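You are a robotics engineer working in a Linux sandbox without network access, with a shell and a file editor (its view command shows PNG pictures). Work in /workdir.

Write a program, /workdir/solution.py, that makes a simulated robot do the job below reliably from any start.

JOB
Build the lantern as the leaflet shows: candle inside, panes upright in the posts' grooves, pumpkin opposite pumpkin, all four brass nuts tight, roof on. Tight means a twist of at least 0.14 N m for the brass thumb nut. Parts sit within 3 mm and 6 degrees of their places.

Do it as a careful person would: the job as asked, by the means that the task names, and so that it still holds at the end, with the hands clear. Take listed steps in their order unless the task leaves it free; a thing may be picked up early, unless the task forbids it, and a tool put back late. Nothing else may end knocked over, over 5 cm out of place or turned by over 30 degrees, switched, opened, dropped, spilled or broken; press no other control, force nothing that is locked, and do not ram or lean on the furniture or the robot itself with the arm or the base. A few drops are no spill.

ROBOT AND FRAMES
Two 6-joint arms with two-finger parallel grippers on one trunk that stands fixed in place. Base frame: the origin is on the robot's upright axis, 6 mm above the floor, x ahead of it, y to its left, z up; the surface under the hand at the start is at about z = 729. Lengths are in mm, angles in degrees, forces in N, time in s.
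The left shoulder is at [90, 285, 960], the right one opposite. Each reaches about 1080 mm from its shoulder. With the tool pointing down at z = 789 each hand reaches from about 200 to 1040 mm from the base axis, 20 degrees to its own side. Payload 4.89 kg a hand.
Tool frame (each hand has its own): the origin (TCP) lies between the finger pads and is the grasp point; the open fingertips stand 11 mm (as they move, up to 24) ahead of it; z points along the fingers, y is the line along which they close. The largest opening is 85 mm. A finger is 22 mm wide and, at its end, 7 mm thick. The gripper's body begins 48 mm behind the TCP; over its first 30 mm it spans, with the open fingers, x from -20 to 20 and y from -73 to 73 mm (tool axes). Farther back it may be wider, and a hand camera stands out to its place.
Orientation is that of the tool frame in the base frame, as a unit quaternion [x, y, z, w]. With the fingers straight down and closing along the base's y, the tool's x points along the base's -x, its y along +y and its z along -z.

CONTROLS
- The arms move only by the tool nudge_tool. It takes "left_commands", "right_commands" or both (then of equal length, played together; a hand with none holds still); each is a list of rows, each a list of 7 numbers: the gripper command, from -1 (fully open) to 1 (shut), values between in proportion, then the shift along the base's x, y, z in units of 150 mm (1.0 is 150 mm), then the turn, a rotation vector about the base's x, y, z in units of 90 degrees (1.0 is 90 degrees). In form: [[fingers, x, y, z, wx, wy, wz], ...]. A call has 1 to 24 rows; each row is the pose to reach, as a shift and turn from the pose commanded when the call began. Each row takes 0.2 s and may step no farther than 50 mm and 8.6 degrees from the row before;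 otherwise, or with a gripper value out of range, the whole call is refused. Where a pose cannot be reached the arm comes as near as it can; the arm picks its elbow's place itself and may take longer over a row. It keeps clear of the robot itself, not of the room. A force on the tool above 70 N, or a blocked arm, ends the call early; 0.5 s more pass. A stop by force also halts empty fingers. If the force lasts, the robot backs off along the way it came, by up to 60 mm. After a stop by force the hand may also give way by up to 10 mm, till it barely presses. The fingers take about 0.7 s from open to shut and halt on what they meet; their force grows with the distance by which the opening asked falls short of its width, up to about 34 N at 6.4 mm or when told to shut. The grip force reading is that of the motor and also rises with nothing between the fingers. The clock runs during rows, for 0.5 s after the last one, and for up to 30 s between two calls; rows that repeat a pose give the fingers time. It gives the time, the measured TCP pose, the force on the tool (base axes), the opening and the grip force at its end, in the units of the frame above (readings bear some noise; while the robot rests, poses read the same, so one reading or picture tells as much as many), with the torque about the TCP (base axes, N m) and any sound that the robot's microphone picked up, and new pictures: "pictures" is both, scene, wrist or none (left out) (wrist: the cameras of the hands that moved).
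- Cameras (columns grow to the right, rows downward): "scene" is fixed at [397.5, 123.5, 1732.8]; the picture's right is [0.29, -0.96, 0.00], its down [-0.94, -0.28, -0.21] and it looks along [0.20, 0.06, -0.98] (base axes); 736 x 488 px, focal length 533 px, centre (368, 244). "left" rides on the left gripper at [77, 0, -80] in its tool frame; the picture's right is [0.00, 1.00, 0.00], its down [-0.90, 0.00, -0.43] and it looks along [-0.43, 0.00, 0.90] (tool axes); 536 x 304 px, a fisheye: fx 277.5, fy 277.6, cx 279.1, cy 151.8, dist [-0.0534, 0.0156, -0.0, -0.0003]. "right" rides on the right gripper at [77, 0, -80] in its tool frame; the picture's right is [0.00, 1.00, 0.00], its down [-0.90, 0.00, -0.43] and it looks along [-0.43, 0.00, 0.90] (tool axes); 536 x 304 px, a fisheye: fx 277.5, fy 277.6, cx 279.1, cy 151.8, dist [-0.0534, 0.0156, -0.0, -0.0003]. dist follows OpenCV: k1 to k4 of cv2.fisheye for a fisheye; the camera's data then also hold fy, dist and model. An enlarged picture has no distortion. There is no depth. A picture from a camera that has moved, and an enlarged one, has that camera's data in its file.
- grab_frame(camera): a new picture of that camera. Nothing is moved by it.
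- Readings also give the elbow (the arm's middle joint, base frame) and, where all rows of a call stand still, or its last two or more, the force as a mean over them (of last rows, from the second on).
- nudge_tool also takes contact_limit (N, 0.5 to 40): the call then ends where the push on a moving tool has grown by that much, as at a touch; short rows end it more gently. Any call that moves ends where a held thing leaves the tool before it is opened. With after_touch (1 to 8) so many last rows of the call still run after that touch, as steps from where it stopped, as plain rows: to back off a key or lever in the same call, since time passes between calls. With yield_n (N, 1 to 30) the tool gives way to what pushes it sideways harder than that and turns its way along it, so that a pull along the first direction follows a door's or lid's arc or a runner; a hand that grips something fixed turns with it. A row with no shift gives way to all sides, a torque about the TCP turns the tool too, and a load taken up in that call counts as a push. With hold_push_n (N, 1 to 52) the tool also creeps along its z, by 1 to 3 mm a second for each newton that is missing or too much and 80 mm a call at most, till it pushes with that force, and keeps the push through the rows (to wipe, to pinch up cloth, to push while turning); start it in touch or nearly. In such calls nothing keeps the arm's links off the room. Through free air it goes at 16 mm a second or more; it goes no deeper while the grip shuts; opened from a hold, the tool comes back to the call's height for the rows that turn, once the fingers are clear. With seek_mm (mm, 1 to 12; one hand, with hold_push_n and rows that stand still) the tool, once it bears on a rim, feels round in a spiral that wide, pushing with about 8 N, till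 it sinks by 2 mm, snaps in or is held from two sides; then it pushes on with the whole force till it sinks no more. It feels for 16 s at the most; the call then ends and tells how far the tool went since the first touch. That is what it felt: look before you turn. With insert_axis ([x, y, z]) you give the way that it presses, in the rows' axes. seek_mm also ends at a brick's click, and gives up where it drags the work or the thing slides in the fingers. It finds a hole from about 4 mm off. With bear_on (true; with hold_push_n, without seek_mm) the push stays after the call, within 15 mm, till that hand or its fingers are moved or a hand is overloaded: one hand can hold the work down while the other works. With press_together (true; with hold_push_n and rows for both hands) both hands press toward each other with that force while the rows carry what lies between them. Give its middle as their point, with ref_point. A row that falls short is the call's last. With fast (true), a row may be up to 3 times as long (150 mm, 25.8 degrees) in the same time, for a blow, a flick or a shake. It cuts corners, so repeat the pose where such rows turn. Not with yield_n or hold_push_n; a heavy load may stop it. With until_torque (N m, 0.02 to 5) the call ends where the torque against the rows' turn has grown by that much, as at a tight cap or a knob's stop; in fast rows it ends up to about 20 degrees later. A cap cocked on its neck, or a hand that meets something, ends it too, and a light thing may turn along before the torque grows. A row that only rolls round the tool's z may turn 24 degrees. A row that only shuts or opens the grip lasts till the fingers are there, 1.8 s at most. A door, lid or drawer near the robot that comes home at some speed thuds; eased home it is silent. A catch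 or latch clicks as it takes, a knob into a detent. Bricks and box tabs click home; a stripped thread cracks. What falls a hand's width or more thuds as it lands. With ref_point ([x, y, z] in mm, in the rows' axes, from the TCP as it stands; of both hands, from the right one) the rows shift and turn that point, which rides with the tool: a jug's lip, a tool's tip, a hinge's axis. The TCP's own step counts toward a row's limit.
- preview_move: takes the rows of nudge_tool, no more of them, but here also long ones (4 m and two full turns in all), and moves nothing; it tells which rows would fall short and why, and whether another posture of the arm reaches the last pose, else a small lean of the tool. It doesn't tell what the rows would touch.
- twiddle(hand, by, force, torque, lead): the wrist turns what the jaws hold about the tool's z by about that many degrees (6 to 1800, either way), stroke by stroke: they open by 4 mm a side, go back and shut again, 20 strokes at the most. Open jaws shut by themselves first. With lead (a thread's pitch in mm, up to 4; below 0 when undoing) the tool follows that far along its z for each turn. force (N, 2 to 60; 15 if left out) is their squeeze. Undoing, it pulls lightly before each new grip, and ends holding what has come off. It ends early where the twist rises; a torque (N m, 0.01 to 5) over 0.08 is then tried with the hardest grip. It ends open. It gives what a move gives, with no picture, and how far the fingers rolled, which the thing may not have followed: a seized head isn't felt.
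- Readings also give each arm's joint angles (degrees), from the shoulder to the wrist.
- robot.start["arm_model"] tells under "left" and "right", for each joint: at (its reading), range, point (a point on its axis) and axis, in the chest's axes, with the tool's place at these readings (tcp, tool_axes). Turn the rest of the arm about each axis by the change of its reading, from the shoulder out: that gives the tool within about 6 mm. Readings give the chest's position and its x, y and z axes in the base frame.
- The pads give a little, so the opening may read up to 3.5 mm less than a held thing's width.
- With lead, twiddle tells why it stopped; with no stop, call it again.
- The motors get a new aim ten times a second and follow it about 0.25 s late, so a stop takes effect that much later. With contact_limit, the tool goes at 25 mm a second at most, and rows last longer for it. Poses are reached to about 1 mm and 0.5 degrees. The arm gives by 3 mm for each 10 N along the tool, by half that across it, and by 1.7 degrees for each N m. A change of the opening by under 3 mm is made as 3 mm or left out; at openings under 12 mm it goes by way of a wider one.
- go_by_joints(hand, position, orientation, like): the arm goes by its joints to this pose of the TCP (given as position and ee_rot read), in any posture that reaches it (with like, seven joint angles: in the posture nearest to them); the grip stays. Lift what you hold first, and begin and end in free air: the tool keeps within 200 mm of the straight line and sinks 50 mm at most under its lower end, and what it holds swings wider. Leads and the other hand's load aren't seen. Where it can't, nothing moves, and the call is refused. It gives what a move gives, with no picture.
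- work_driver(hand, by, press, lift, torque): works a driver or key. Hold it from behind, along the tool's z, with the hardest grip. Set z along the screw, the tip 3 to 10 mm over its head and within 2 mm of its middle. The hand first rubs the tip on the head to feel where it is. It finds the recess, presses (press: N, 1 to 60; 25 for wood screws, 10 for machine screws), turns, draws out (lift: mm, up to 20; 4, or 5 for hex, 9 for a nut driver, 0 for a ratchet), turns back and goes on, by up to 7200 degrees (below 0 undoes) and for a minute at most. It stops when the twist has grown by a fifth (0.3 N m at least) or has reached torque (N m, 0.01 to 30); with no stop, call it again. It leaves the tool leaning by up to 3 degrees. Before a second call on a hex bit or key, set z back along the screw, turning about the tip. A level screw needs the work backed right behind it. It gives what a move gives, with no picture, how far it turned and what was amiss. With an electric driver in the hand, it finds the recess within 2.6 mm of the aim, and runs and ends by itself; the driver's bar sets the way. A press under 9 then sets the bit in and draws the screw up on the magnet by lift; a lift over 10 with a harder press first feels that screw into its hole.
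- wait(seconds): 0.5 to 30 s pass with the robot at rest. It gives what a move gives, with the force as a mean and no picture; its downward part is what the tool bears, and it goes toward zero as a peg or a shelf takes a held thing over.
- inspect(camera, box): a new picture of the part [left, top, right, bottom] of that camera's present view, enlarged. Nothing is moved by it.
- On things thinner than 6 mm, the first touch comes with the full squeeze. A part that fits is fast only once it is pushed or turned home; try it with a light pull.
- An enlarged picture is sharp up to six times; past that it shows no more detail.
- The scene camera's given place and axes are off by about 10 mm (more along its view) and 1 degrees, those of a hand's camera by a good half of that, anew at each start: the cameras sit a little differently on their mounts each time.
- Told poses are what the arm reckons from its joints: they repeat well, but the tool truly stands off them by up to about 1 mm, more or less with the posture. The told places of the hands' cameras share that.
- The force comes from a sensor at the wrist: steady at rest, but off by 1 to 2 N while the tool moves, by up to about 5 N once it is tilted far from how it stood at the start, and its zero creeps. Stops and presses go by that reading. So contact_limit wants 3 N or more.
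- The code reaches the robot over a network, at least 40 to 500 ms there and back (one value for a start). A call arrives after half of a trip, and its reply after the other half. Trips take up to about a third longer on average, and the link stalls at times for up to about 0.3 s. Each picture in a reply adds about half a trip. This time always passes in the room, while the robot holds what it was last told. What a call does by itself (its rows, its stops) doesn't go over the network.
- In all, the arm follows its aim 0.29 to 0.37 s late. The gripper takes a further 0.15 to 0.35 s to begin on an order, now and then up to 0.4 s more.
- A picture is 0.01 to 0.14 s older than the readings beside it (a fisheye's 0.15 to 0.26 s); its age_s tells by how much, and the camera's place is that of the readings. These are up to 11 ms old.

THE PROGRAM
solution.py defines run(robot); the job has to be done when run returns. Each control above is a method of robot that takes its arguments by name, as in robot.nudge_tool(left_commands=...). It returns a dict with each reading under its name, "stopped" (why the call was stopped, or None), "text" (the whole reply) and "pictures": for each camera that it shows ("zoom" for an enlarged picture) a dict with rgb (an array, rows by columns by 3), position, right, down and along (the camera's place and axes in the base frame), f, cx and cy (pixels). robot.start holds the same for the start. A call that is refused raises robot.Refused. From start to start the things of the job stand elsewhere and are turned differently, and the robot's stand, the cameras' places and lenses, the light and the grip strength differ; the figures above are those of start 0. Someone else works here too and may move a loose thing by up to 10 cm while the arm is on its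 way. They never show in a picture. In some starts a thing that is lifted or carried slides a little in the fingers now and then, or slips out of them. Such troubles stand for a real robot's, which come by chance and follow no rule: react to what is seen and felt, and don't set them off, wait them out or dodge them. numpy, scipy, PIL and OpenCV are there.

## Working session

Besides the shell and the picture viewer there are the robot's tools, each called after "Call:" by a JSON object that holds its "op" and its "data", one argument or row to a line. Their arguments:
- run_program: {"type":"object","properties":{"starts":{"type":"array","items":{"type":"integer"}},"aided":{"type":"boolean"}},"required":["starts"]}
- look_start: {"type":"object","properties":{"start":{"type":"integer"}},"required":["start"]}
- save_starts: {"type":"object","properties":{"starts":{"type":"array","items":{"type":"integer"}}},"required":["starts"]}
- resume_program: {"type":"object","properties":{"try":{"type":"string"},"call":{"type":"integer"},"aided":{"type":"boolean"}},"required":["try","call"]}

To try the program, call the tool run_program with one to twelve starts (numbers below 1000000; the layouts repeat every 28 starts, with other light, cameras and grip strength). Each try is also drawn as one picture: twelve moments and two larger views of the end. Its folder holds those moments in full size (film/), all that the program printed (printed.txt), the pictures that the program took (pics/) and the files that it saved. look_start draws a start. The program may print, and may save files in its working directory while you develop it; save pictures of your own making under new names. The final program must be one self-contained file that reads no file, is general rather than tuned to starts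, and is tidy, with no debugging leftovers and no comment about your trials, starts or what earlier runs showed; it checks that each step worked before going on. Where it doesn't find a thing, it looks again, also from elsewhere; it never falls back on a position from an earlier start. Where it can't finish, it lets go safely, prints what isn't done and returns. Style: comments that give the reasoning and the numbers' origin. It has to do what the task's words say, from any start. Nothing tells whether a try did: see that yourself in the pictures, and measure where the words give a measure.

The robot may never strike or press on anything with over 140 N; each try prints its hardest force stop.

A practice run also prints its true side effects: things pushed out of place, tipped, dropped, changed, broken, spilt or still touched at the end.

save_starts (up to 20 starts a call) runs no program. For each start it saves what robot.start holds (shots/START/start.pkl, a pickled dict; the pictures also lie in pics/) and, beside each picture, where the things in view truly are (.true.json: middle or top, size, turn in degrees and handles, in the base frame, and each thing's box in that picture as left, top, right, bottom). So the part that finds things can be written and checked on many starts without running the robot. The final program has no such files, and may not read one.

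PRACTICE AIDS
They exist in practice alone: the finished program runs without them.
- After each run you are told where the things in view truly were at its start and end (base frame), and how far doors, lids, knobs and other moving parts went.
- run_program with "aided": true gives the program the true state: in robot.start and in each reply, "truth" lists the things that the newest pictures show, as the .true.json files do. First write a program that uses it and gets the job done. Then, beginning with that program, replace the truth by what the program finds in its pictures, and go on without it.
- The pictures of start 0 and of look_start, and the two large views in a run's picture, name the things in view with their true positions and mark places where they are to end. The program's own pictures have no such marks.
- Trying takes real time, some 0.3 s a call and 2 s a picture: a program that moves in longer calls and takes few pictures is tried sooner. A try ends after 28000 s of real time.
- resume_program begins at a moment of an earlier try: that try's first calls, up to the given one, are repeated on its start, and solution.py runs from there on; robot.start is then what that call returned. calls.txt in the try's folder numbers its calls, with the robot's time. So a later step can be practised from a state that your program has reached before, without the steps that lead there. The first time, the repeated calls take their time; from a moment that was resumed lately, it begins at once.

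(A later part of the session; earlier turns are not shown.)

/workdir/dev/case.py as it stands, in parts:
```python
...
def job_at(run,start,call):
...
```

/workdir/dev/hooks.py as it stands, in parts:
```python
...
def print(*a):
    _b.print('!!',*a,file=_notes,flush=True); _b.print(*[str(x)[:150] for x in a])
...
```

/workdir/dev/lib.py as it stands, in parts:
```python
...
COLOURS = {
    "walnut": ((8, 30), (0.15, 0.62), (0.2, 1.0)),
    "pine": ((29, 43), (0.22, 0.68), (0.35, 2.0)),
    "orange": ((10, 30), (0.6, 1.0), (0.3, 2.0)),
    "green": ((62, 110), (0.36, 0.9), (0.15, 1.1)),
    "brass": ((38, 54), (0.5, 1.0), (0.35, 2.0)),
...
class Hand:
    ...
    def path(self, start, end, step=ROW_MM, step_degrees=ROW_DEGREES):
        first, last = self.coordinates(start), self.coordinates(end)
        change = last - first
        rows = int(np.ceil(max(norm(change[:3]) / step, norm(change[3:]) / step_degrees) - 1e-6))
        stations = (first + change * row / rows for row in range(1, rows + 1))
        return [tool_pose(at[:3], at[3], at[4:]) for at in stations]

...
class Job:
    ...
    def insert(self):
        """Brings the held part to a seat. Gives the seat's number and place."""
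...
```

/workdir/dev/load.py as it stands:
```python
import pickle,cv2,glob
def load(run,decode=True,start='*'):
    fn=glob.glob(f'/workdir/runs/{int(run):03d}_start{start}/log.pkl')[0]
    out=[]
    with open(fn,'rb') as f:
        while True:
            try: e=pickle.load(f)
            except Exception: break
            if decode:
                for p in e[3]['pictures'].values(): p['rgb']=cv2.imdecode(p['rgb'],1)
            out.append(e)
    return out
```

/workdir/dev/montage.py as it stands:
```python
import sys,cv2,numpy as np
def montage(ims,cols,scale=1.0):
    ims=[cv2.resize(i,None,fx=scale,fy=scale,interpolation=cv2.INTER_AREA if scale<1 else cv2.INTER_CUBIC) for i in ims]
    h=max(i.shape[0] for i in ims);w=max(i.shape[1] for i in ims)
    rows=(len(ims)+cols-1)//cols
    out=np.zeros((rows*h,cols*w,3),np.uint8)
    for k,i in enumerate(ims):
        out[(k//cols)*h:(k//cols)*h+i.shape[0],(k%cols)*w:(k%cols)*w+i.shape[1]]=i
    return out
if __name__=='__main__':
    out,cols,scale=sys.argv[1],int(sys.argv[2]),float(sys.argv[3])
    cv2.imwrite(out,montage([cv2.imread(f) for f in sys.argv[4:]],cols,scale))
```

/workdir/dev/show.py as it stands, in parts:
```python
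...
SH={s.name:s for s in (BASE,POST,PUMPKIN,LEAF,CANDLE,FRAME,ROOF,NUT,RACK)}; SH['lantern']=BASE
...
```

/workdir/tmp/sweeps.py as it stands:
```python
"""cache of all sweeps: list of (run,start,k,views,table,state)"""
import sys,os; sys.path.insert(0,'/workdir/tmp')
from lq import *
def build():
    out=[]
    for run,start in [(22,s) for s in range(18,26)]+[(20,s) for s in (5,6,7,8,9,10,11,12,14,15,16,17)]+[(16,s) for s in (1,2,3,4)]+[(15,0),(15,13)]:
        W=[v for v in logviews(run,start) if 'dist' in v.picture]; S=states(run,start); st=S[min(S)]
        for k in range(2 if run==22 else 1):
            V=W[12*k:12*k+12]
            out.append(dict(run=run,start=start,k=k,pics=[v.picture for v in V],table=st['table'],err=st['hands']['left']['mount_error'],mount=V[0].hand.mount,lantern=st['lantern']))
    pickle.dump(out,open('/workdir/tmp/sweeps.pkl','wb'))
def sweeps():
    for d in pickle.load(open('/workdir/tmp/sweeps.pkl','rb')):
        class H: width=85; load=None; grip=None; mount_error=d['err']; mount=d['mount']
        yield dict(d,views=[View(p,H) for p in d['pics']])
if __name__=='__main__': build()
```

```bash
cd /workdir && cat dev/build.sh dev/rec.py dev/hooks.py tmp/quick.py tmp/induce.py tmp/full.py dev/sub.py dev/case.py
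```

```text
#!/bin/bash
# usage: build.sh [extra files]  -> solution.py ; lib.py is the plain library
cd /workdir; cat src/*.py > dev/lib.py; cat src/*.py "$@" > solution.py; python3 -m py_compile solution.py

import pickle as _pickle, sys as _sys
class Rec:
    """dev only: records each call and reply"""
    def __init__(s,robot,keep_rgb=False):
        s._r=robot; s.start=robot.start; s.Refused=robot.Refused; s._f=open('log.pkl','wb'); s.n=0; s.keep=keep_rgb; s.tag=None
        s._dump('start',{},robot.start)
    def _dump(s,name,kw,r):
        import cv2
        r=dict(r); pics={}
        for c,p in (r.get('pictures') or {}).items():
            p=dict(p); p['rgb']=cv2.imencode('.png',p['rgb'])[1]; pics[c]=p
        r['pictures']=pics
        _pickle.dump((s.n,name,kw,r,s.tag),s._f); s._f.flush()
    def __getattr__(s,name):
        fn=getattr(s._r,name)
        def call(**kw):
            r=fn(**kw); s.n+=1; s.last=r; s._dump(name,kw,r); return r
        return call

np.set_printoptions(precision=2,suppress=True,linewidth=200,formatter={'float':lambda x:f'{x:.2f}'})
SHAPES={s.name:s for s in (BASE,POST,PUMPKIN,LEAF,CANDLE,FRAME,ROOF,NUT,RACK)}
import builtins as _b
_notes=open('notes.txt','w'); _short=[]
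def _note(self,*a):
    _b.print(self.robot.n,*[f'{x:.2f}' if isinstance(x,(float,np.floating)) else x for x in a],file=_notes,flush=True)
Job.note=_note
def print(*a):
    _b.print('!!',*a,file=_notes,flush=True); _b.print(*[str(x)[:150] for x in a])
def _checkpoint(job):
    if not job.loose: return
    st=dict(table=job.table,corner=job.corner.place,loose=[(t.shape.name,t.place) for t in job.loose],lantern=job.lantern.place,built=[(s.name,p) for s,p in job.built],
        seats={s.name:v for s,v in job.open_seats.items()},hand=job.hand.side,
        hands={h.side:{k:v for k,v in h.__dict__.items() if k not in('robot','load','corner','grasp')} for h in(job.left,job.right)},
        views=[(dict(v.picture,rgb=cv2.imencode('.png',v.picture['rgb'])[1]),v.hand.side) for v in job.chart.views] if getattr(job,'_saved',None) is not job.chart else job._savedn)
    if isinstance(st['views'],list): job._saved,job._savedn=job.chart,job.robot.n
    for h in st['hands'].values(): h.pop('lens'); h['reading']={k:v for k,v in h['reading'].items() if k!='pictures'}
    with open('states.pkl','ab') as f: _pickle.dump((job.robot.n,st),f)
    job.note('checkpoint')
Job.checkpoint=_checkpoint
def resumed_job(robot,run,call):
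    """a Job as it was at that checkpoint of an earlier try"""
    robot.start=_pickle.load(open(f'/workdir/runs/{run}/log.pkl','rb'))[3]
    for p in robot.start['pictures'].values(): p['rgb']=cv2.imdecode(p['rgb'],1)
    job=Job(Rec(robot)); S={}
    with open(f'/workdir/runs/{run}/states.pkl','rb') as f:
        while f.peek(1): n,s=_pickle.load(f); S[n]=s
    st=S[call]; job.table=st['table']; job.loose=[Thing(SHAPES[n],p) for n,p in st['loose']]; job.built=[(SHAPES[n],p) for n,p in st['built']]
    job.lantern=Thing(Shape('lantern'),st['lantern'])
    for part in ((BASE,pose()),*job.built): job.lantern.shape.include(*part)
    job.open_seats={SHAPES[n]:v for n,v in st['seats'].items()}; job.hand=getattr(job,st['hand'])
    for side,d in st['hands'].items(): getattr(job,side).__dict__.update(d)
    V=st['views'] if isinstance(st['views'],list) else S[st['views']]['views']
    V=[View(dict(p,rgb=cv2.imdecode(p['rgb'],1)),getattr(job,side)) for p,side in V]
    for v in V: v.opening=85
    job.chart=TableMap(V,job.table); job.find_leaflet(); job.rack=[t for t in job.loose if t.shape is RACK][0]
    return job
_recognise=recognise
def recognise(view,thing,*a,**k):
    q,p=_recognise(view,thing,*a,**k)
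    with open('fits.pkl','ab') as f: _pickle.dump((view.hand.robot.n,thing.shape.name,thing.place,p,q,view.hand.mount_error),f)
    return q,p
_screw,_check=Job.screw_down,Job.check
def screw_down(job):
    hand=job.hand; nut=(hand.tool@hand.grip)[:3,3]
    hand.go(*[pose(*nut,-angle)@pose(*-nut)@hand.aim for angle in (20,40,60)]); return 1
def check(job,shape,seat):
    return _check(job,shape,raised(seat,4.6) if shape is NUT else seat)
Job.screw_down,Job.check=screw_down,check
_pick=Job.pick
def pick(job,thing,grasp):
    _pick(job,thing,grasp); hand=job.hand; shape=thing.shape; seen=job.__dict__.setdefault('_dropped',set()); key=(shape,len(job.open_seats[shape]))
    rng=np.random.default_rng(int(abs(thing.place[1,3])*100))
    if key in {(CANDLE,1),(POST,4),(POST,1),(PUMPKIN,2),(LEAF,2),(LEAF,1),(NUT,4),(NUT,3),(NUT,1)}-seen and grasp.straight:
        seen.add(key); job.note('DROP')
        if rng.random()<(.5 if shape in PANES else .1):
            rows=hand.path(hand.aim,pose(-200,60)@hand.aim,step=15)[:5]; hand.opening=grasp.opening+10; hand.play(rows)
        else:
            hand.go(raised(hand.aim,-rng.uniform(0,50)-70*(shape is NUT))@turn(y=rng.uniform(15,40)*(shape is NUT))); hand.set_fingers(grasp.opening+10)
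        hand.set_fingers(0)
Job.pick=pick
def run(robot):
    Job(Rec(robot)).build()
def sub(f,a,b,n=1):
    import glob
    f=glob.glob(f'/workdir/src/*{f}*')[0] if '/' not in f else f
    s=open(f).read(); assert a in s,(f,a); open(f,'w').write(s.replace(a,b,n))
def between(f,a,b,new):
    import glob
    f=glob.glob(f'/workdir/src/*{f}*')[0] if '/' not in f else f
    s=open(f).read(); i=s.index(a); j=s.index(b,i+1) if b else len(s); open(f,'w').write(s[:i]+new+s[j:])
"""offline access to a job's state at a checkpoint"""
import sys; sys.path.insert(0,'/workdir/dev'); sys.path.insert(0,'/workdir/tmp')
from util import *
from lq import states
from show import SH
def job_at(run,start,call):
    S=states(run,start); st=S[max(k for k in S if k<=call)]
    s0=pickle.load(open(f'/workdir/runs/{run:03d}_start{start}/log.pkl','rb'))[3]
    for p in s0['pictures'].values(): p['rgb']=cv2.imdecode(p['rgb'],1)
    job=Job(Fake(s0)); job.note=lambda *a:None
    job.table=st['table']; job.corner.place=st['corner']; job.loose=[Thing(SH[n],p) for n,p in st['loose']]; job.built=[(SH[n],p) for n,p in st['built']]
    job.lantern=Thing(Shape('lantern'),st['lantern'])
    for part in ((BASE,pose()),*job.built): job.lantern.shape.include(*part)
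    job.open_seats={SH[n]:v for n,v in st['seats'].items()}; job.hand=getattr(job,st['hand'])
    for side,d in st['hands'].items(): getattr(job,side).__dict__.update(d)
    V=st['views'] if isinstance(st['views'],list) else S[st['views']]['views']
    V=[View(dict(p,rgb=cv2.imdecode(p['rgb'],1)),getattr(job,side)) for p,side in V]
    for v in V: v.opening=85; v.load=None
    job.chart=TableMap(V,job.table); job.rack=next((t for t in job.loose if t.shape is RACK),None)
    return job
def views_of(job,run,start,calls):
    out={}; calls=set(calls); w={'left':85,'right':85}
    with open(f'/workdir/runs/{run:03d}_start{start}/log.pkl','rb') as f:
        while f.peek(1) and len(out)<len(calls):
            n,name,kw,r,_=pickle.load(f)
            if 'left_width' in r: w={s:r[s+'_width'] for s in w}
            if n in calls:
                p=list(r['pictures'].values())[0]; v=View(dict(p,rgb=cv2.imdecode(p['rgb'],1)),getattr(job,kw['camera'])); v.opening=round(w[kw['camera']]); v.load=None; v.n=n
                t=r.get('truth') or []; v.truth=t['things'] if isinstance(t,dict) else t; out[n]=v
    return [out[n] for n in sorted(out)]
```

```bash
cd /workdir; ls runs | tail -30; df -h . | tail -1
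```

```text
020_start5
020_start6
020_start7
020_start8
020_start9
021_start6
022_start18
022_start19
022_start20
022_start21
022_start22
022_start23
022_start24
022_start25
023_start29
023_start37
023_start40
023_start52
024_start56
024_start57
024_start58
024_start59
024_start60
024_start61
024_start62
024_start63
024_start64
024_start65
024_start66
024_start67
/dev/vda        252G  9.1G   73G  12% /
```

```bash
cd /workdir && cat dev/digest.py; cat dev/show.py; cat dev/util.py; cat dev/calls.py; cat dev/tr.py; cat tmp/lq.py
```

```text
"""digest.py run [start] [-q]: one line per part; -q only lines with something unusual"""
import sys,glob,re
quiet='-q' in sys.argv; A=[a for a in sys.argv if a!='-q']
for fn in sorted(glob.glob(f'/workdir/runs/{int(A[1]):03d}_start{A[2] if len(A)>2 else "*"}/notes.txt')):
    print('==',fn.split('/')[-2]); line=''; tw=[]
    def flush():
        if not quiet or re.search(r'!!|ANY|TURN|<',line) or line.count(' v')>4: print(line)
    for l in open(fn):
        w=l.replace('[',' ').replace(']',' ').split()
        if l.startswith('!!'): line+=' !!'+l[2:].strip().replace('Setback: ','')[:90]; continue
        if len(w)<2: continue
        k=w[1]
        if k=='checkpoint': flush(); line=w[0]
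        elif '?' in l: a,b=l.split('?'); b=b.split(); line+=f' {a.split(None,1)[1].split()[0]}?{b[0][1:]}'+(f'/{b[1][1:]}'+(f't{float(w[-1]):.0f}' if float(w[-1])>1 else '') if '[' not in b[1] else '')
        elif k=='anyhow': line+=f' ANY{w[2][1:]}t{float(w[-1]):.0f}'
        elif k=='again': line+=f' ag{w[2][1:]}({w[3]} {w[4]})' if float(w[2])<.7 or max(abs(float(x)) for x in w[3:5])>1.2 else ''
        elif k=='load': f=[float(x) for x in w[2:]]; line+=f' TURN(q{f[6]}|q{f[7]} {f[11]} {f[12]} {f[13]})' if max(map(abs,f[11:14]))>1.4 and f[7]>f[6] else f' SLID(q{f[6]} {f[0]} {f[2]})' if abs(f[2])>1.4 else f' L{f[6]}' if f[6]<.6 else ''
        elif k=='slide': line+=f' s({w[2][1:]} {w[3]})' if abs(float(w[3]))>.9 or float(w[2])<.5 else ''
        elif k=='stroke': line+=f' gap{w[2]}' if w[3]=='True' else ''
        elif k=='lantern': line+=f' lan{w[2][1:]}({w[3]} {w[4]} {w[5]})' if float(w[2])<.5 or max(abs(float(x)) for x in w[3:6])>2.5 else ''
        elif k=='lowered': line+=f' v{float(w[6]):.0f}'
        elif k=='sits': f=[float(x) for x in w[2:]]; line+=(f' sits{w[2][1:]}/{w[3]}' if f[0]<.6 or f[1]<.4 else ' ok')+(f'({f[2]} {f[3]} {f[4]})' if max(map(abs,f[2:5]))>2 else '')
        elif k=='twist': f=sorted(float(x) for x in l[l.index('[')+1:l.index(']')].split()); line+=f' tw{f[-1]:.2f}x{len(f)}'; tw.append(f[-1])
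        elif k=='calibrated': line+=' cal'+w[2]
        elif k=='leaflet': line+=' leaflet'+w[2][1:]
        elif k=='DROP': line+=' DROP'
        elif k=='cost':
            f=[float(x) for x in w[2:]]
            if len(f)>1: line+=f' stop{f[0]:.0f}(y{f[4]:.0f} l{(f[5]**2+f[6]**2)**.5:.0f}>l{(f[11]**2+f[12]**2)**.5:.0f})'
        elif k not in('gripped','guides','socket'): line+=' <'+l.split(None,1)[1].strip()[:60]+'>'
    print(line,'twists',*tw)
"""show.py run start scale cols calls... : pictures with the logged fits"""
import sys,os; sys.path.insert(0,'/workdir/dev')
from util import *
SH={s.name:s for s in (BASE,POST,PUMPKIN,LEAF,CANDLE,FRAME,ROOF,NUT,RACK)}; SH['lantern']=BASE
def fits(run,start):
    fn=glob.glob(f'/workdir/runs/{int(run):03d}_start{start}/fits.pkl'); out=[]
    if fn:
        with open(fn[0],'rb') as f:
            while f.peek(1): out.append(pickle.load(f))
    return out
if __name__=='__main__':
    run,start,scale,cols=sys.argv[1:5]; V={v.n:v for v in logviews(run,start)}; F={f[0]:f for f in fits(run,start)}; ims=[]
    for a in sys.argv[5:]:
        n=abs(int(a)); v=V[n]; im=v.picture['rgb'][...,::-1].copy()
        if n in F and int(a)>0:
            _,name,before,place,q,err=F[n]; v.hand.mount_error=err; im=draw(v,[Thing(SH[name],place)])
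        cv2.putText(im,str(n),(5,25),0,.8,(0,0,255),2); ims.append(im)
    cv2.imwrite('/workdir/tmp/m1.png',montage(ims,int(cols),float(scale)))
import sys,json,pickle,glob; sys.path.insert(0,'/workdir/dev')
from load import load
from montage import montage
import lib
from lib import *
np.set_printoptions(precision=2,suppress=True,linewidth=190)
NAMES={'lantern base':BASE,'grooved post':POST,'pumpkin pane':PUMPKIN,'leaf pane':LEAF,'battery candle':CANDLE,'lantern frame':FRAME,'lantern roof':ROOF,'brass thumb nut':NUT}
def thing(t):
    s=NAMES[t['name']]; return Thing(s,pose(*t['centre'][:2],t['foot_top_z'][0],t['yaw']+22.5*(s is NUT)))
def truth(s):
    seen={}
    for c in ['scene','left','right']:
        for t in json.load(open(f'/workdir/shots/{s%28}/pics/000_{c}.true.json'))['things']: seen[(t['name'],tuple(t['centre']))]=t
    T=[thing(t) for t in seen.values()]
    P=[t for t in T if t.shape in PANES]
    T.append(Thing(RACK,pose(*(np.mean([p.place[:3,3] for p in P],0)-[0,0,6]),yaw_of(P[0].place))))
    return T
class Fake:
    def __init__(s,start): s.start=start
def logviews(run,start,tags=None):
    L=load(run,True,start); r=Fake(L[0][3]); H={h:Hand(r,h,None) for h in('left','right')}; out=[]
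    for n,name,kw,rep,tag in L[1:]:
        if 'left_position' in rep:
            for h in H.values(): h.reading=rep
        if name in('inspect','grab_frame') and kw['camera']!='scene':
            v=H[kw['camera']].view(list(rep['pictures'].values())[0]); v.n=n; v.tag=tag
            if tags is None or tag in tags: out.append(v)
    return out
def startviews(s):
    st=pickle.load(open(f'/workdir/shots/{s}/start.pkl','rb'))
    return [View(st['pictures'][h],Hand(Fake(st),h,None)) for h in('left','right')]
def draw(v,things,im=None,col=(255,0,0),blockers=()):
    im=v.picture['rgb'][...,::-1].copy() if im is None else im
    eye=v.camera[:3,3]
    for t in things:
        P=apply(t.place,t.shape.edges(apply(inv(t.place),eye))[0]); ok=~t.hides(P,eye)&~v.gripper.hides(P,eye)
        for b in blockers: ok&=~b.hides(P,eye)
        for u in v.pixels(P[ok]):
            if abs(u).max()<2000: cv2.circle(im,tuple(int(round(a*16)) for a in u),13,col,-1,cv2.LINE_AA,4)
    return im
"""calls.py run start from to"""
import sys; sys.path.insert(0,'/workdir/dev')
from util import *
L=load(sys.argv[1],False,sys.argv[2])
for n,name,kw,r,_ in L[int(sys.argv[3]):int(sys.argv[4])+1]:
    if 'left_position' not in r: print(n,name); continue
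    h='right' if 'right_commands' in kw else 'left'
    e=(Rotation.from_quat(r[h+'_ee_rot'])*Rotation.from_rotvec([0,180,0],degrees=True).inv()).as_euler('zyx',degrees=True)
    print(n,len(kw.get(h+'_commands',[])),'c'*('contact_limit' in kw)+'t'*('until_torque' in kw),*r[h+'_position'],'|',*e.round(1),'|F',*r[h+'_ft_force'],'|T',*r[h+'_ft_torque'],'|w',r[h+'_width'],r[h+'_grasp_force'],(r['stopped'] or '')[11:62].replace('(left hand)',''),*(r[h+'_joint angles'] if len(sys.argv)>5 else []))
"""tr.py run start name from to: true places of the things of that name, where they change"""
import sys; sys.path.insert(0,'/workdir/dev')
from load import load
L=load(sys.argv[1],False,sys.argv[2]); seen=set()
for n,name,kw,r,_ in L[int(sys.argv[4]):int(sys.argv[5])+1]:
    t=r.get('truth') or []; t=t['things'] if isinstance(t,dict) else t
    for x in t:
        k=(x['name'],*map(int,x['centre']),int(x['yaw']),x['tilt'])
        if sys.argv[3] in x['name'] and k not in seen: seen.add(k); print(n,*k)
import sys; sys.path.insert(0,'/workdir/dev')
from util import *
from show import fits,SH
def states(run,start):
    S={}
    with open(f'/workdir/runs/{run:03d}_start{start}/states.pkl','rb') as f:
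        while f.peek(1): n,s=pickle.load(f); S[n]=s
    return S
if __name__=='__main__':
  ims=[]
  for start,n in ((17,673),(10,683),(6,954)):
    S=states(20,start); st=S[max(k for k in S if k<n)]; sh=Shape('lantern')
    for p in((BASE,pose()),*[(SH[a],b) for a,b in st['built']]): sh.include(*p)
    v={v.n:v for v in logviews(20,start)}[n]; F=fits(20,start); f=[f for f in F if f[0]==n][0]; g=[f for f in F if f[0]==n-1][0]; v.hand.mount_error=f[5]
    t=Thing(sh,f[3]); P,T=v.visible_edges(t,[Thing(SH[g[1]],g[3])]); px,nm=v.outline(t.place,P,T); o,tr=v.nearest_edges(px,nm,3); met=(tr>.1)*np.exp(-(o/1.5)**2)
    im=v.picture['rgb'][...,::-1].copy()
    for u,m in zip(px,met): cv2.circle(im,tuple(int(a) for a in u.round()),1,(0,255,0) if m>.5 else (0,0,255),-1)
    ims.append(im)
  cv2.imwrite('tmp/m1.png',montage(ims,3,1))
```

```bash
cd /workdir && ls -t tmp | head -20; cat tmp/cols*.py | head -80
```

```text
cols.pkl
cols.py
m1.png
ptilt.py
nutang.py
e2.py
e1.py
src_023
induce.py
quick.py
full.py
o1.txt
o2.txt
e.py
plans.py
m2.png
odd2.py
regr.py
odd.py
x.py
import sys,time; sys.path.insert(0,'dev')
from case import *
from show import fits
out=[]
for run,starts in ((23,(37,40,52)),(24,range(56,68))):
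  for s in starts:
    job=job_at(run,s,200); F={}
    for f in fits(run,s):
        if f[4]>.75 and f[1] not in('lantern','base') and f[0]>75: F[f[0]]=f
    notes=open(f'runs/{run:03d}_start{s}/notes.txt').read().split('\n')
    keep={int(l.split()[0]) for l in notes if '? ' in l or 'again' in l or 'sits' in l}
    calls=[n for n in F if n in keep]
    whites=[]
    def white(v):
        some=v.picture['rgb'][::4,::4].reshape(-1,3).astype(np.float32); red,green,blue=some.T
        grey=((some.min(axis=1) > 90) & (np.ptp(some, axis=1) < 0.27 * some.max(axis=1))& (2 * green - red - blue < 0.12 * green))
        return np.median(some[grey], axis=0) if grey.any() else some.mean(axis=0)
    W=np.array([white(v) for v in job.chart.views]); w0=np.median(W,0)
    for v in views_of(job,run,s,calls):
        if v.hand.side!='left': continue
        f=F[v.n]; t=Thing(SH[f[1]],f[3]); kind='sits' if any(l.startswith(f'{v.n} ') and 'sits' in l for l in notes) else 'free'
        m=cv2.erode(v.covered_by([t])*(1-v.covered_by([v.gripper])),np.ones((7,7)))>0
        px=v.picture['rgb'][m]; px=px[::max(1,len(px)//400)]
        out.append(dict(run=run,s=s,n=v.n,name=f[1],tilt=tilt_of(f[3]),kind=kind,px=px,white=white(v),w0=w0)); whites.append(white(v)/w0)
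    whites=np.array(whites); print(s,w0,'wide',W.min(0),W.max(0),'zoom/w0',np.percentile(whites[:,1],[0,10,50,90,100]),'r/b',np.percentile(whites[:,0]/whites[:,2],[0,10,50,90,100]))
pickle.dump(out,open('tmp/cols.pkl','wb'))
```

```bash
cd /workdir && cat > tmp/cols2.py <<'E'
import sys; sys.path.insert(0,'dev')
from util import *
D=pickle.load(open('tmp/cols.pkl','rb'))
from show import SH
import collections
G=collections.defaultdict(list)
for d in D:
    hsv=cv2.cvtColor((d['px'][None]/d['w0']).astype(np.float32),cv2.COLOR_RGB2HSV)[0]
    hs2=cv2.cvtColor((d['px'][None]/d['white']).astype(np.float32),cv2.COLOR_RGB2HSV)[0]
    G[d['name'],d['kind'],d['tilt']>20].append((hsv,hs2))
for k in sorted(G):
    c=SH[k[0]].colour; lo,hi=np.transpose(COLOURS[c])
    sh=lambda h:np.all((h>=lo)&(h<=hi),1).mean()
    A=np.vstack([a for a,b in G[k]])
    print(k,len(G[k]),'own',np.percentile([sh(b) for a,b in G[k]],[0,10,50]),'w0',np.percentile([sh(a) for a,b in G[k]],[0,10,50]),'H',np.percentile(A[:,0],[5,50,95]).round(),'S',np.percentile(A[:,1],[5,50,95]),'V',np.percentile(A[:,2],[5,50,95]))
E
python3 tmp/cols2.py
```

```text
('candle', 'free', np.False_) 32 own [0.26 0.4  0.74] w0 [0.31 0.47 0.77] H [ 31.  41. 224.] S [0.03 0.13 0.3 ] V [0.86 1.23 1.38]
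('candle', 'free', np.True_) 5 own [0.53 0.54 0.82] w0 [0.55 0.57 0.83] H [ 30.  41. 219.] S [0.03 0.13 0.17] V [0.97 1.28 1.38]
('frame', 'free', np.False_) 28 own [0.49 0.96 0.98] w0 [0.54 0.96 0.98] H [15. 21. 27.] S [0.25 0.41 0.5 ] V [0.33 0.67 0.83]
('frame', 'sits', np.False_) 13 own [0.93 0.94 0.96] w0 [0.93 0.94 0.96] H [16. 22. 28.] S [0.29 0.43 0.51] V [0.39 0.68 0.84]
('leaf pane', 'free', np.False_) 55 own [0.27 0.67 0.71] w0 [0.27 0.68 0.72] H [38. 83. 90.] S [0.29 0.48 0.54] V [0.42 0.76 1.18]
('leaf pane', 'free', np.True_) 11 own [0.06 0.06 0.82] w0 [0.03 0.03 0.82] H [44. 85. 89.] S [0.19 0.39 0.53] V [0.45 0.85 1.34]
('leaf pane', 'sits', np.False_) 27 own [0.47 0.54 0.63] w0 [0.48 0.55 0.64] H [33. 82. 89.] S [0.27 0.48 0.61] V [0.17 0.7  1.25]
('nut', 'free', np.False_) 172 own [0.34 0.77 0.91] w0 [0.34 0.78 0.91] H [38. 44. 47.] S [0.46 0.76 0.83] V [0.67 0.84 1.13]
('nut', 'free', np.True_) 11 own [0.41 0.74 0.9 ] w0 [0.41 0.74 0.9 ] H [31. 43. 47.] S [0.4  0.75 0.84] V [0.6  0.84 1.28]
('nut', 'sits', np.False_) 42 own [0.62 0.63 0.7 ] w0 [0.62 0.63 0.7 ] H [25. 44. 47.] S [0.68 0.77 0.94] V [0.33 0.87 1.16]
('post', 'free', np.False_) 133 own [0.21 0.64 0.75] w0 [0.2  0.65 0.79] H [29. 36. 55.] S [0.18 0.35 0.58] V [0.59 1.05 1.33]
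('post', 'free', np.True_) 2 own [0.87 0.88 0.92] w0 [0.87 0.88 0.92] H [31. 36. 43.] S [0.26 0.35 0.59] V [0.63 1.03 1.29]
('post', 'sits', np.False_) 59 own [0.38 0.53 0.79] w0 [0.44 0.57 0.78] H [28. 35. 66.] S [0.13 0.38 0.64] V [0.38 0.97 1.32]
('pumpkin pane', 'free', np.False_) 62 own [0.3  0.62 0.69] w0 [0.3  0.64 0.71] H [18. 25. 41.] S [0.35 0.79 0.85] V [0.78 1.04 1.33]
('pumpkin pane', 'free', np.True_) 14 own [0.69 0.72 0.75] w0 [0.67 0.73 0.75] H [22. 25. 53.] S [0.13 0.72 0.81] V [0.96 1.24 1.34]
('pumpkin pane', 'sits', np.False_) 29 own [0.37 0.43 0.55] w0 [0.38 0.48 0.56] H [15. 26. 47.] S [0.23 0.7  0.86] V [0.36 0.96 1.34]
('roof', 'free', np.False_) 13 own [0.62 0.64 0.99] w0 [0.61 0.65 0.97] H [  4. 268. 354.] S [0.02 0.05 0.1 ] V [0.23 0.39 0.73]
('roof', 'sits', np.False_) 9 own [0.06 0.08 0.11] w0 [0.18 0.24 0.33] H [  5. 251. 353.] S [0.02 0.05 0.12] V [0.29 0.61 0.93]
```

```bash
cd /workdir && cat > tmp/cols3.py <<'E'
import sys; sys.path.insert(0,'dev')
from case import *
for s in (56,58,60,62,64,66):
    job=job_at(24,s,200); A=np.vstack([v.hsv[v.unblocked>0] for v in job.chart.views]); A=A[(A[:,0]>58)&(A[:,0]<180)&(A[:,1]>.12)&(A[:,2]>.2)]
    H,xe,ye=np.histogram2d(A[:,0],A[:,1],[np.arange(60,161,10),np.arange(.12,.62,.05)])
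    i,j=np.unravel_index(H.argmax(),H.shape); T=A[(A[:,1]<.34)]
    print(s,len(A),'peak',xe[i],ye[j],'H',np.percentile(T[:,0],[2,10,50,90,98]),'S',np.percentile(T[:,1],[10,50,90,98]),'V',np.percentile(T[:,2],[10,50,90,98]))
D=pickle.load(open('tmp/cols.pkl','rb'))
for d in D:
    hsv=cv2.cvtColor((d['px'][None]/d['white']).astype(np.float32),cv2.COLOR_RGB2HSV)[0]
    lo,hi=np.transpose(COLOURS[SH[d['name']].colour]); sh=np.all((hsv>=lo)&(hsv<=hi),1).mean()
    if sh<.4 and d['kind']=='free' and d['name']!='candle': print(d['run'],d['s'],d['n'],d['name'],round(d['tilt']),round(sh,2),np.percentile(hsv,[25,50,75],axis=0).T.round(2).tolist())
E
python3 tmp/cols3.py
```

```text
56 33144 peak 120 0.12 H [ 61.69  80.42 124.68 128.93 130.93] S [0.12 0.13 0.22 0.29] V [0.54 1.1  1.19 1.22]
58 32482 peak 120 0.12 H [ 60.4   75.45 125.12 127.66 128.81] S [0.12 0.13 0.22 0.3 ] V [0.55 1.16 1.23 1.29]
60 61124 peak 120 0.12 H [ 63.18  89.38 124.92 128.73 130.94] S [0.12 0.13 0.2  0.26] V [0.55 1.12 1.17 1.21]
62 25272 peak 80 0.5199999999999999 H [ 58.69  62.9   91.62 126.95 129.95] S [0.12 0.17 0.23 0.32] V [0.47 0.74 1.21 1.26]
64 23157 peak 120 0.12 H [ 59.44  69.39  99.63 127.52 129.03] S [0.12 0.13 0.22 0.31] V [0.49 0.77 1.16 1.21]
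66 31295 peak 120 0.12 H [ 60.04  71.12 103.63 129.64 131.54] S [0.12 0.13 0.23 0.31] V [0.46 0.8  1.2  1.23]
23 40 1468 leaf pane 0 0.28 [[85.03, 85.57, 86.17], [0.34, 0.35, 0.45], [0.5, 0.75, 0.76]]
23 40 1507 leaf pane 90 0.06 [[83.85, 85.05, 86.02], [0.31, 0.33, 0.35], [0.72, 0.73, 0.74]]
23 40 1533 leaf pane 90 0.06 [[83.85, 85.12, 85.89], [0.31, 0.33, 0.35], [0.73, 0.73, 0.74]]
23 40 1542 leaf pane 90 0.07 [[84.4, 85.91, 87.94], [0.25, 0.3, 0.34], [0.72, 0.74, 0.77]]
23 40 1701 leaf pane 0 0.27 [[85.3, 85.85, 86.37], [0.34, 0.35, 0.43], [0.49, 0.75, 0.76]]
24 59 406 post 0 0.21 [[44.47, 48.46, 59.14], [0.26, 0.32, 0.37], [1.0, 1.0, 1.0]]
24 59 455 post 0 0.38 [[36.91, 49.39, 60.0], [0.21, 0.3, 0.35], [0.99, 1.0, 1.0]]
24 59 516 pumpkin pane 0 0.3 [[27.25, 35.06, 37.29], [0.59, 0.7, 0.76], [1.16, 1.16, 1.16]]
24 62 698 nut 0 0.34 [[22.24, 24.7, 44.26], [0.26, 0.28, 0.74], [0.92, 1.01, 1.06]]
```

```bash
cd /workdir && cp -r src tmp/src_024 && cat tmp/hints.py && dev/build.sh && time python3 tmp/hints.py 0 | tail -30
```

```text
import sys; sys.path.insert(0,'/workdir/tmp')
from sweeps import *
Job.note=lambda *a:None
def endtruth(start):
    L=load(22,False,start); seen=[]
    k=[i for i,l in enumerate(L) if l[4]=='sweep'][0]
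    for l in L[k:]:
        for t in l[3].get('truth') or []:
            if t['name'] in NAMES and all(norm(np.array(t['centre'])-c)>5 for _,c,_ in seen): seen.append((NAMES[t['name']],np.array(t['centre'],float),t['tilt']))
    return seen
def job_for(d):
    job=Job(Fake(pickle.load(open(f'/workdir/shots/{d["start"]}/start.pkl','rb')))); job.table=d['table']; job.chart=TableMap(d['views'],d['table']); job.find_leaflet(); job.lantern=Thing(BASE,d["lantern"]); job.rack=job.hints(RACK)[0]; return job
if __name__=='__main__':
  _c=TableMap.candidates; SC={}
  def cand(M,*a):
    r=_c(M,*a)
    for s,p in r: SC[id(p)]=s
    return r
  TableMap.candidates=cand
  for d in sweeps():
    if d['k']!=int(sys.argv[1]): continue
    job=job_for(d); T=endtruth(d['start']) if d['k'] else [(t.shape,t.middle,0) for t in truth(d['start'])]; line=f"{d['start']}"
    for shape in (*STEPS,RACK):
        mine=[t for t in T if t[0] is shape]; n=len(STEPS.get(shape,[0])); H=job.hints(shape); s=''; odd=any(t[2]>3 for t in mine)
        if shape is RACK and d['k']: continue
        for k,h in enumerate(H[:n+1]):
            e=min([(norm((h.middle-c)[:2]),tl) for _,c,tl in mine]+[(999,0)]); ok=e[0]<18
            s+=f" {'u' if h.upright else 'L'}{SC[id(h.place)]*job.credit(h):.2f}"[:2]+f"{SC[id(h.place)]*job.credit(h):.2f}"[1:]+(f"({e[0]:.0f},t{e[1]})" if ok and (e[1]>3 or not h.upright) else '' if ok else 'X')
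            if k<n and (not ok or not h.upright): odd=True
        if odd or len(H)<n or shape is RACK: line+=f' | {shape.name.split()[0]}{s}'
    print(line)
18 | rack u.55 u.21X
19 | rack u.48 u.18X
20 | rack u.60 u.24X
21 | rack u.57 u.28X
22 | rack u.59 u.22X
23 | rack u.60 u.17X
24 | rack u.52 u.36X
25 | post u.70 u.70 u.60 u.51X L.25X | rack u.57 u.34X
5 | rack u.57 u.18X
6 | rack u.59 u.31X
7 | candle L.63(2,t0) u.32X | rack u.51 u.20X
8 | rack u.62 u.23X
9 | candle L.61(5,t0) u.36X | rack u.58 u.24X
10 | rack u.64 u.26X
11 | candle L.61(2,t0) u.31X | rack u.57 u.22X
12 | rack u.51 u.18X
14 | rack u.56 u.20X
15 | candle L.49(3,t0) u.39X | rack u.59 u.20X
16 | rack u.54 u.21X
17 | rack u.61 u.26X
1 | rack u.64 u.32X
2 | rack u.62 u.25X
3 | rack u.58 u.30X
4 | rack u.61 u.29X
0 | rack u.66 u.23X
13 | rack u.60 u.22X
real	2m0.194s
user	1m59.952s
sys	0m0.444s
```

```bash
cd /workdir && python3 dev/digest.py 24 | grep -E "post\?|==" | sed -e 's/post?[^ ]*//' | cut -c1-150 | tr '\n' ';' | sed 's/==/\n/g'
```

```text
 024_start56;96  v3 v3 v3 v3 v3 v3 v3 v3 v3 v3 v3 v3 v3 v0 ok;188  ag.95(-0.33 1.40) SLID(q0.58 -0.01 1.95) v1 ok;210  v3 v0 ok;242  v109 v96 v96 v3 v3 v2 v3 v-0 ok;
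 024_start57;100  v3 v3 v3 v3 v4 v3 v3 v3 v3 v3 v110 v110 v96 v96 v96 v96 v0 ok;220  v110 v96 v96 v-0 ok;264  v96 v96 v3 v3 v3 v3 v3 v3 v3 v3 v3 v3 v110 v110 v109 v110 v109 v96 v96 v3 v3 v3 v3 v3 v3 v3 v3 v3 v-0 ok;425  v96 v96 v96 v-0 ok;
 024_start58;95  v-0 ok;117  v3 v3 v0 ok;148  v-1 ok;173  v3 v-0 ok;
 024_start59;140  v96 v96 v96 v3 v3 v3 v3 v3 v3 v3 v3 v3 v3 v3 v3 v3 v3 v3 v3 v3 v3 v2 v3 v96 v2 v3 v3 v3 v3 v3 v3 v3 v3 v3 v3 !!the post does not go in. v-0;377  v-0 ok;401  v3 v-0 ok;431  v-0 ok;453  v96 v96 v3 v0 ok;
 024_start60;99  SLID(q0.63 -0.01 1.74) v96 v3 v3 v3 v3 v2 v3 v3 v3 v3 v-0 ok;177  v3 v3 v3 v3 v-0 ok;226  v96 v96 v96 v-0 ok;268  v3 v-0 ok;
 024_start61;99  v109 v109 v109 v109 v109 v109 v109 v109 v109 v109 v109 v109 v95 v95 v-1 ok;208  ag.65(0.37 1.70) v110 v109 v2 v3 v3 v3 v2 v3 v3 v2 v3 v3 v109 v96 v3 v3 v-0 ok;323  v-0 ok;349  v0 ok;
 024_start62;94  v2 v2 v3 v3 v-0 ok;141  v3 v-0 ok;168  v3 v-0 ok;198  v-0 ok;
 024_start63;98  v109 v96 v96 v-0 ok;138  v110 v110 v3 v-0 ok;174  ag.69(1.06 -0.70) v96 v96 v96 v-0 ok;213  v96 v96 v-0 ok;
 024_start64;118  v96 v0 ok;142  v-0 ok;163  v96 v3 v0 ok;198  v96 v96 v3 v3 v3 v3 v3 v3 v-0 ok;
 024_start65;98  v-0 ok;120  v-0 ok;142  v-0 ok;164  v3 v-0 ok;
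 024_start66;128  v96 v96 v3 v3 v3 v0 ok;175  v-0 ok;196  v96 v96 v96 v96 v-0 ok;241  !!the left hand did not arrive: stopped in row 11 (left hand): the held thing left the tool;;277  v3 v3 v3 v3 v3 v3 v3 v3 v3 v-0 ok;
 024_start67;98  v2 v3 v3 v2 v3 v3 v3 v2 v3 v3 v95 v96 v96 v-1 ok;191  v0 ok;215  v3 v3 v0 ok;246  v-0 ok;
```

```bash
cd /workdir && awk '$1>=96 && $1<=188' runs/024_start56/notes.txt | cut -c1-150 | grep -v slide; cat tmp/ptilt.py
```

```text
96   sits 0.70 0.36 [-0.54 -1.42 0.15 -0.12 0.34 0.02] 153.20
96 checkpoint
98 post? 0.96 0.97 [757.49 448.34 733.25 0.00 0.00 -89.38] 0.00
98   cost 0.00
101   again 0.81 [0.32 -0.85 0.23 0.03 0.05 -0.09]
104   gripped 20.00 [-0.27 0.40 -0.15 -0.11 -0.19 0.12] [0.46 -0.41 0.96]
108   load [-0.48 0.17 -0.00 -0.04 0.00 0.14] 0.66 0.74 [-0.10 0.14 -0.84 0.28 0.64 -0.02] 20.00
109   lantern 0.76 [0.52 -0.57 0.10]
109   guides
114   lowered [0.00 0.00] [0.07 -0.19] 2.86 [-0.19 0.16 0.08]
114   socket 0.74 [-0.20 0.31]
119   lowered [-0.10 0.10] [0.38 0.21] 3.15 [-0.04 0.22 -0.28]
119   socket 0.77 [0.23 0.10]
123   lowered [-0.30 0.00] [-0.15 0.11] 3.15 [-0.04 0.22 -0.16]
123   socket 0.80 [0.02 -0.11]
127   lowered [-0.40 -0.20] [-0.37 0.22] 3.05 [-0.04 0.22 -0.19]
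127   socket 0.78 [-0.00 0.05]
131   lowered [-0.30 -0.40] [-0.27 -0.23] 3.05 [-0.04 0.22 -0.19]
131   socket 0.77 [-0.01 0.02]
138   lowered [0.50 0.30] [1.04 0.45] 3.15 [-0.04 0.22 -0.19]
138   socket 0.76 [0.74 1.02]
142   lowered [0.50 0.40] [0.79 0.14] 2.95 [-0.04 0.22 0.06]
142   socket 0.76 [0.34 0.34]
146   lowered [0.40 0.60] [0.45 0.10] 3.05 [-0.04 0.22 -0.16]
146   socket 0.78 [0.13 0.33]
152   lowered [0.30 0.70] [0.52 0.97] 2.95 [-0.04 0.22 0.14]
152   socket 0.76 [0.68 0.51]
156   lowered [0.60 0.60] [0.63 0.35] 2.95 [-0.04 0.22 -0.07]
156   socket 0.78 [0.29 0.34]
160   load [0.12 -0.09 -0.00 0.12 0.00 0.21] 0.73 0.74 [-0.01 -0.02 -0.54 0.00 0.42 0.22] 20.00
161   lantern 0.74 [0.72 0.06 -0.37]
161   guides
165   lowered [0.00 0.00] [0.38 0.28] 2.95 [-0.17 0.22 -0.18]
165   socket 0.79 [-0.04 0.05]
172   lowered [-0.10 -0.10] [0.13 0.12] 2.85 [-0.17 0.22 -0.05]
172   socket 0.78 [0.08 -0.05]
179   lowered [-0.20 -0.20] [0.15 -0.72] 3.25 [-0.17 0.22 -0.02]
179   socket 0.74 [-0.17 0.08]
183   lowered [-0.30 -0.10] [-0.38 -0.01] 0.15 [-0.17 0.22 0.07]
187   lantern 0.70 [0.41 -0.64 0.04]
188   sits 0.92 0.78 [-0.88 -0.38 -0.33 -0.10 0.09 0.28] 290.30
188 checkpoint
import sys,re,glob; import numpy as np
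rows=[]
for fn in sorted(sum((glob.glob(f'runs/{int(r):03d}_start*/notes.txt') for r in sys.argv[1:]),[])):
    out=[]
    for blk in open(fn).read().split('checkpoint'):
        if ' post?' not in blk or 'guides' not in blk: continue
        l=[x for x in blk.split('\n') if ' load ' in x][0]; f=[float(x) for x in l.replace('[',' ').replace(']',' ').split()[2:]]
        hs=[float(x.replace('[',' ').replace(']',' ').split()[6]) for x in blk.split('\n') if 'lowered' in x]
        t=max(f[11:13],key=abs)
        out.append(f'[{l.split()[0]} t{t:+.1f} z{f[10]:+.1f} dq{f[7]-f[6]:+.2f} rx{f[3]:+.1f} rz{f[5]:+.1f}: {sum(h>50 for h in hs)},{sum(2<h<6 for h in hs)}]')
    print(fn.split('/')[1][9:],*out)
```

```bash
cd /workdir && cat > tmp/rim.py <<'E'
import sys,re,glob; sys.path.insert(0,'dev')
from util import *
num=lambda l:[float(x) for x in l.replace('[',' ').replace(']',' ').split()[2:]]
SEQ=[]
for fn in sorted(sum((glob.glob(f'runs/{int(r):03d}_start*/notes.txt') for r in sys.argv[1:]),[])):
    run,start=re.findall(r'\d+',fn)[:2]; L=load(int(run),False,start)
    for blk in open(fn).read().split('checkpoint'):
        if ' post?' not in blk or 'guides' not in blk: continue
        for k,rnd in enumerate(blk.split('guides')[1:]):
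            ls=[l for l in rnd.split('\n') if 'lowered' in l or 'socket' in l]; seq=[]
            for i,l in enumerate(ls):
                if 'lowered' not in l: continue
                f=num(l); n=int(l.split()[0])
                while 'left_ee_rot' not in L[n][3]: n-=1
                R=Rotation.from_quat(L[n][3]['left_ee_rot']).as_matrix()[:2,:2].T
                if f[4]>6: continue
                d=np.array(num(ls[i+1])[1:3]) if i+1<len(ls) and 'socket' in ls[i+1] else None
                if f[4]<=2: seq.append((True,R@np.array(f[2:4]),np.zeros(2),f[7],n))
                elif d is not None: seq.append((False,R@(np.array(f[2:4])-d),R@d,f[7],n))
            if seq: SEQ.append((run,start,k,seq))
pickle.dump(SEQ,open('tmp/rim.pkl','wb'))
for run,start,k,seq in SEQ:
    if len(seq)>=6:
        print(start,k,seq[0][4])
        for ax in (0,1): print('   ','xy'[ax],' '.join(f"{m[ax]:+.1f}"+('OK' if ok else '>' if d[ax]>.2 else '<' if d[ax]<-.2 else ' ') for ok,m,d,y,n in seq))
S=np.array([s[-1][1] for *_,s in SEQ if len(s)>1 and s[-1][0]]); print('success',len(S),S.mean(0),S.std(0))
C=np.array([s[0][1] for *_,s in SEQ if not s[0][0]]); print('first catch',len(C),C.mean(0),C.std(0), 'of',len(SEQ))
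E
python3 tmp/rim.py 23 24
```

```text
40 0 275
    x -0.6> -0.4> +0.2< -0.1  +0.6  +0.7  -0.7OK
    y -0.5> +0.4> +0.3< -0.2  -0.2  -0.4  -0.2OK
40 0 411
    x -0.7> -0.1> -0.1  +0.5  +0.1  -0.9> +0.5  -0.8> -0.6> -0.1OK
    y +0.5  +0.1  -0.3  -0.2  +0.4  -0.4  +0.6< -0.0< +0.1< -0.6OK
52 0 399
    x -0.4  -0.4> -0.6> -0.4> -0.7> -0.3> -0.8> +0.3OK
    y +0.7  +0.5  -0.3  -0.2  -0.3  +0.4  +0.0< +0.5OK
56 0 113
    x -0.2  +0.2> +0.0  -0.1  -0.4  -0.2> +0.2> +0.1> +0.2> +0.3>
    y +0.5< +0.0  -0.3  -0.4  -0.0  +0.6  +0.5  +0.4  -0.4  +0.2 
57 0 118
    x -0.1  +0.1> -0.2> +0.1> +0.1> -0.0> -0.2> -0.1> -0.1> +0.1>
    y -0.2  +0.4  +0.1> +0.3  -0.7> -0.4  -0.3> +0.3< -0.2  -0.4>
57 0 293
    x -0.7> -0.2> -0.5> -0.7> -0.5> -1.0> -0.3> -0.9> -0.7> -0.4>
    y +0.3> -0.3> -0.5> -0.4> -0.7> -0.4> -0.4> -0.4> -0.4> -0.7>
57 1 378
    x -0.5< -0.4> -0.5> -0.3> -0.4> -0.4> -0.4> -0.7> +0.1> +0.2OK
    y +0.2  -0.3> -0.5> -0.3> -0.4> -0.3> -0.4> -0.5> -0.5> +0.5OK
59 0 170
    x -0.3> -0.8> -0.1  -0.0> -0.1> -0.0  +0.2> +0.5> -0.2> +0.1>
    y -0.6> -0.4  +0.0  -0.2  -0.4> -0.1  -1.0> -0.1> +0.5  -0.1>
59 1 230
    x -0.1  +0.4  +0.0> -0.1  +0.3> -0.7  +0.4> +0.1> +0.5> +0.1>
    y +0.3  -0.6  +0.3  -0.2< -0.4> -0.4  -0.5> -0.1> -0.3> -0.2>
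59 2 293
    x -0.4  -0.2> +0.0> -0.0> +0.2> -0.3> -0.3> -0.0> -0.2> -0.1> -0.0> -0.4OK
    y +0.2  +0.0  -0.4  -0.2> -0.8> +0.0  -0.4> -0.2> -0.1  +0.3> +0.2> +0.1OK
60 0 123
    x -0.4< -0.2> -0.3> -0.3> -0.4> -0.4  -0.5> -0.7> -0.1> +0.6OK
    y +0.6< -0.4  +0.2  -0.2  +0.7< -0.0  +0.3  -0.3< -0.2  -0.3OK
61 0 239
    x -1.2> -0.7> -0.7> -0.9> -0.7> -1.0> -0.8> -0.4> -0.5> -0.6>
    y +0.6  -0.1  -0.1  -0.3  -0.4> -0.1  +0.2  -0.1  +0.0> +0.3 
64 0 228
    x -1.2> -0.1> -0.0> -0.2> -0.2> +0.3> +0.1OK
    y -0.4> +0.1  -0.4  +0.1> +0.5  -0.3  +0.0OK
66 0 297
    x -0.5  -0.0  -0.9> +0.1  -0.9> -0.3  -0.2> -0.1> -0.1> +0.7OK
    y +0.0  +0.2  -0.8> +0.4< -0.7> -0.4  -0.3  -0.2  +0.2  -0.6OK
67 0 116
    x -0.9> -0.7> -0.2> -0.2> -0.1> -0.2> +0.0> -0.3> -0.1  +0.0>
    y -0.8> +0.0  +0.3  -0.8> +0.2  -0.7> -0.6  -0.4> -0.1  -0.0>
success 31 [ 0.01 -0.08] [0.33 0.35]
first catch 38 [-0.31  0.03] [0.45 0.45] of 68
```

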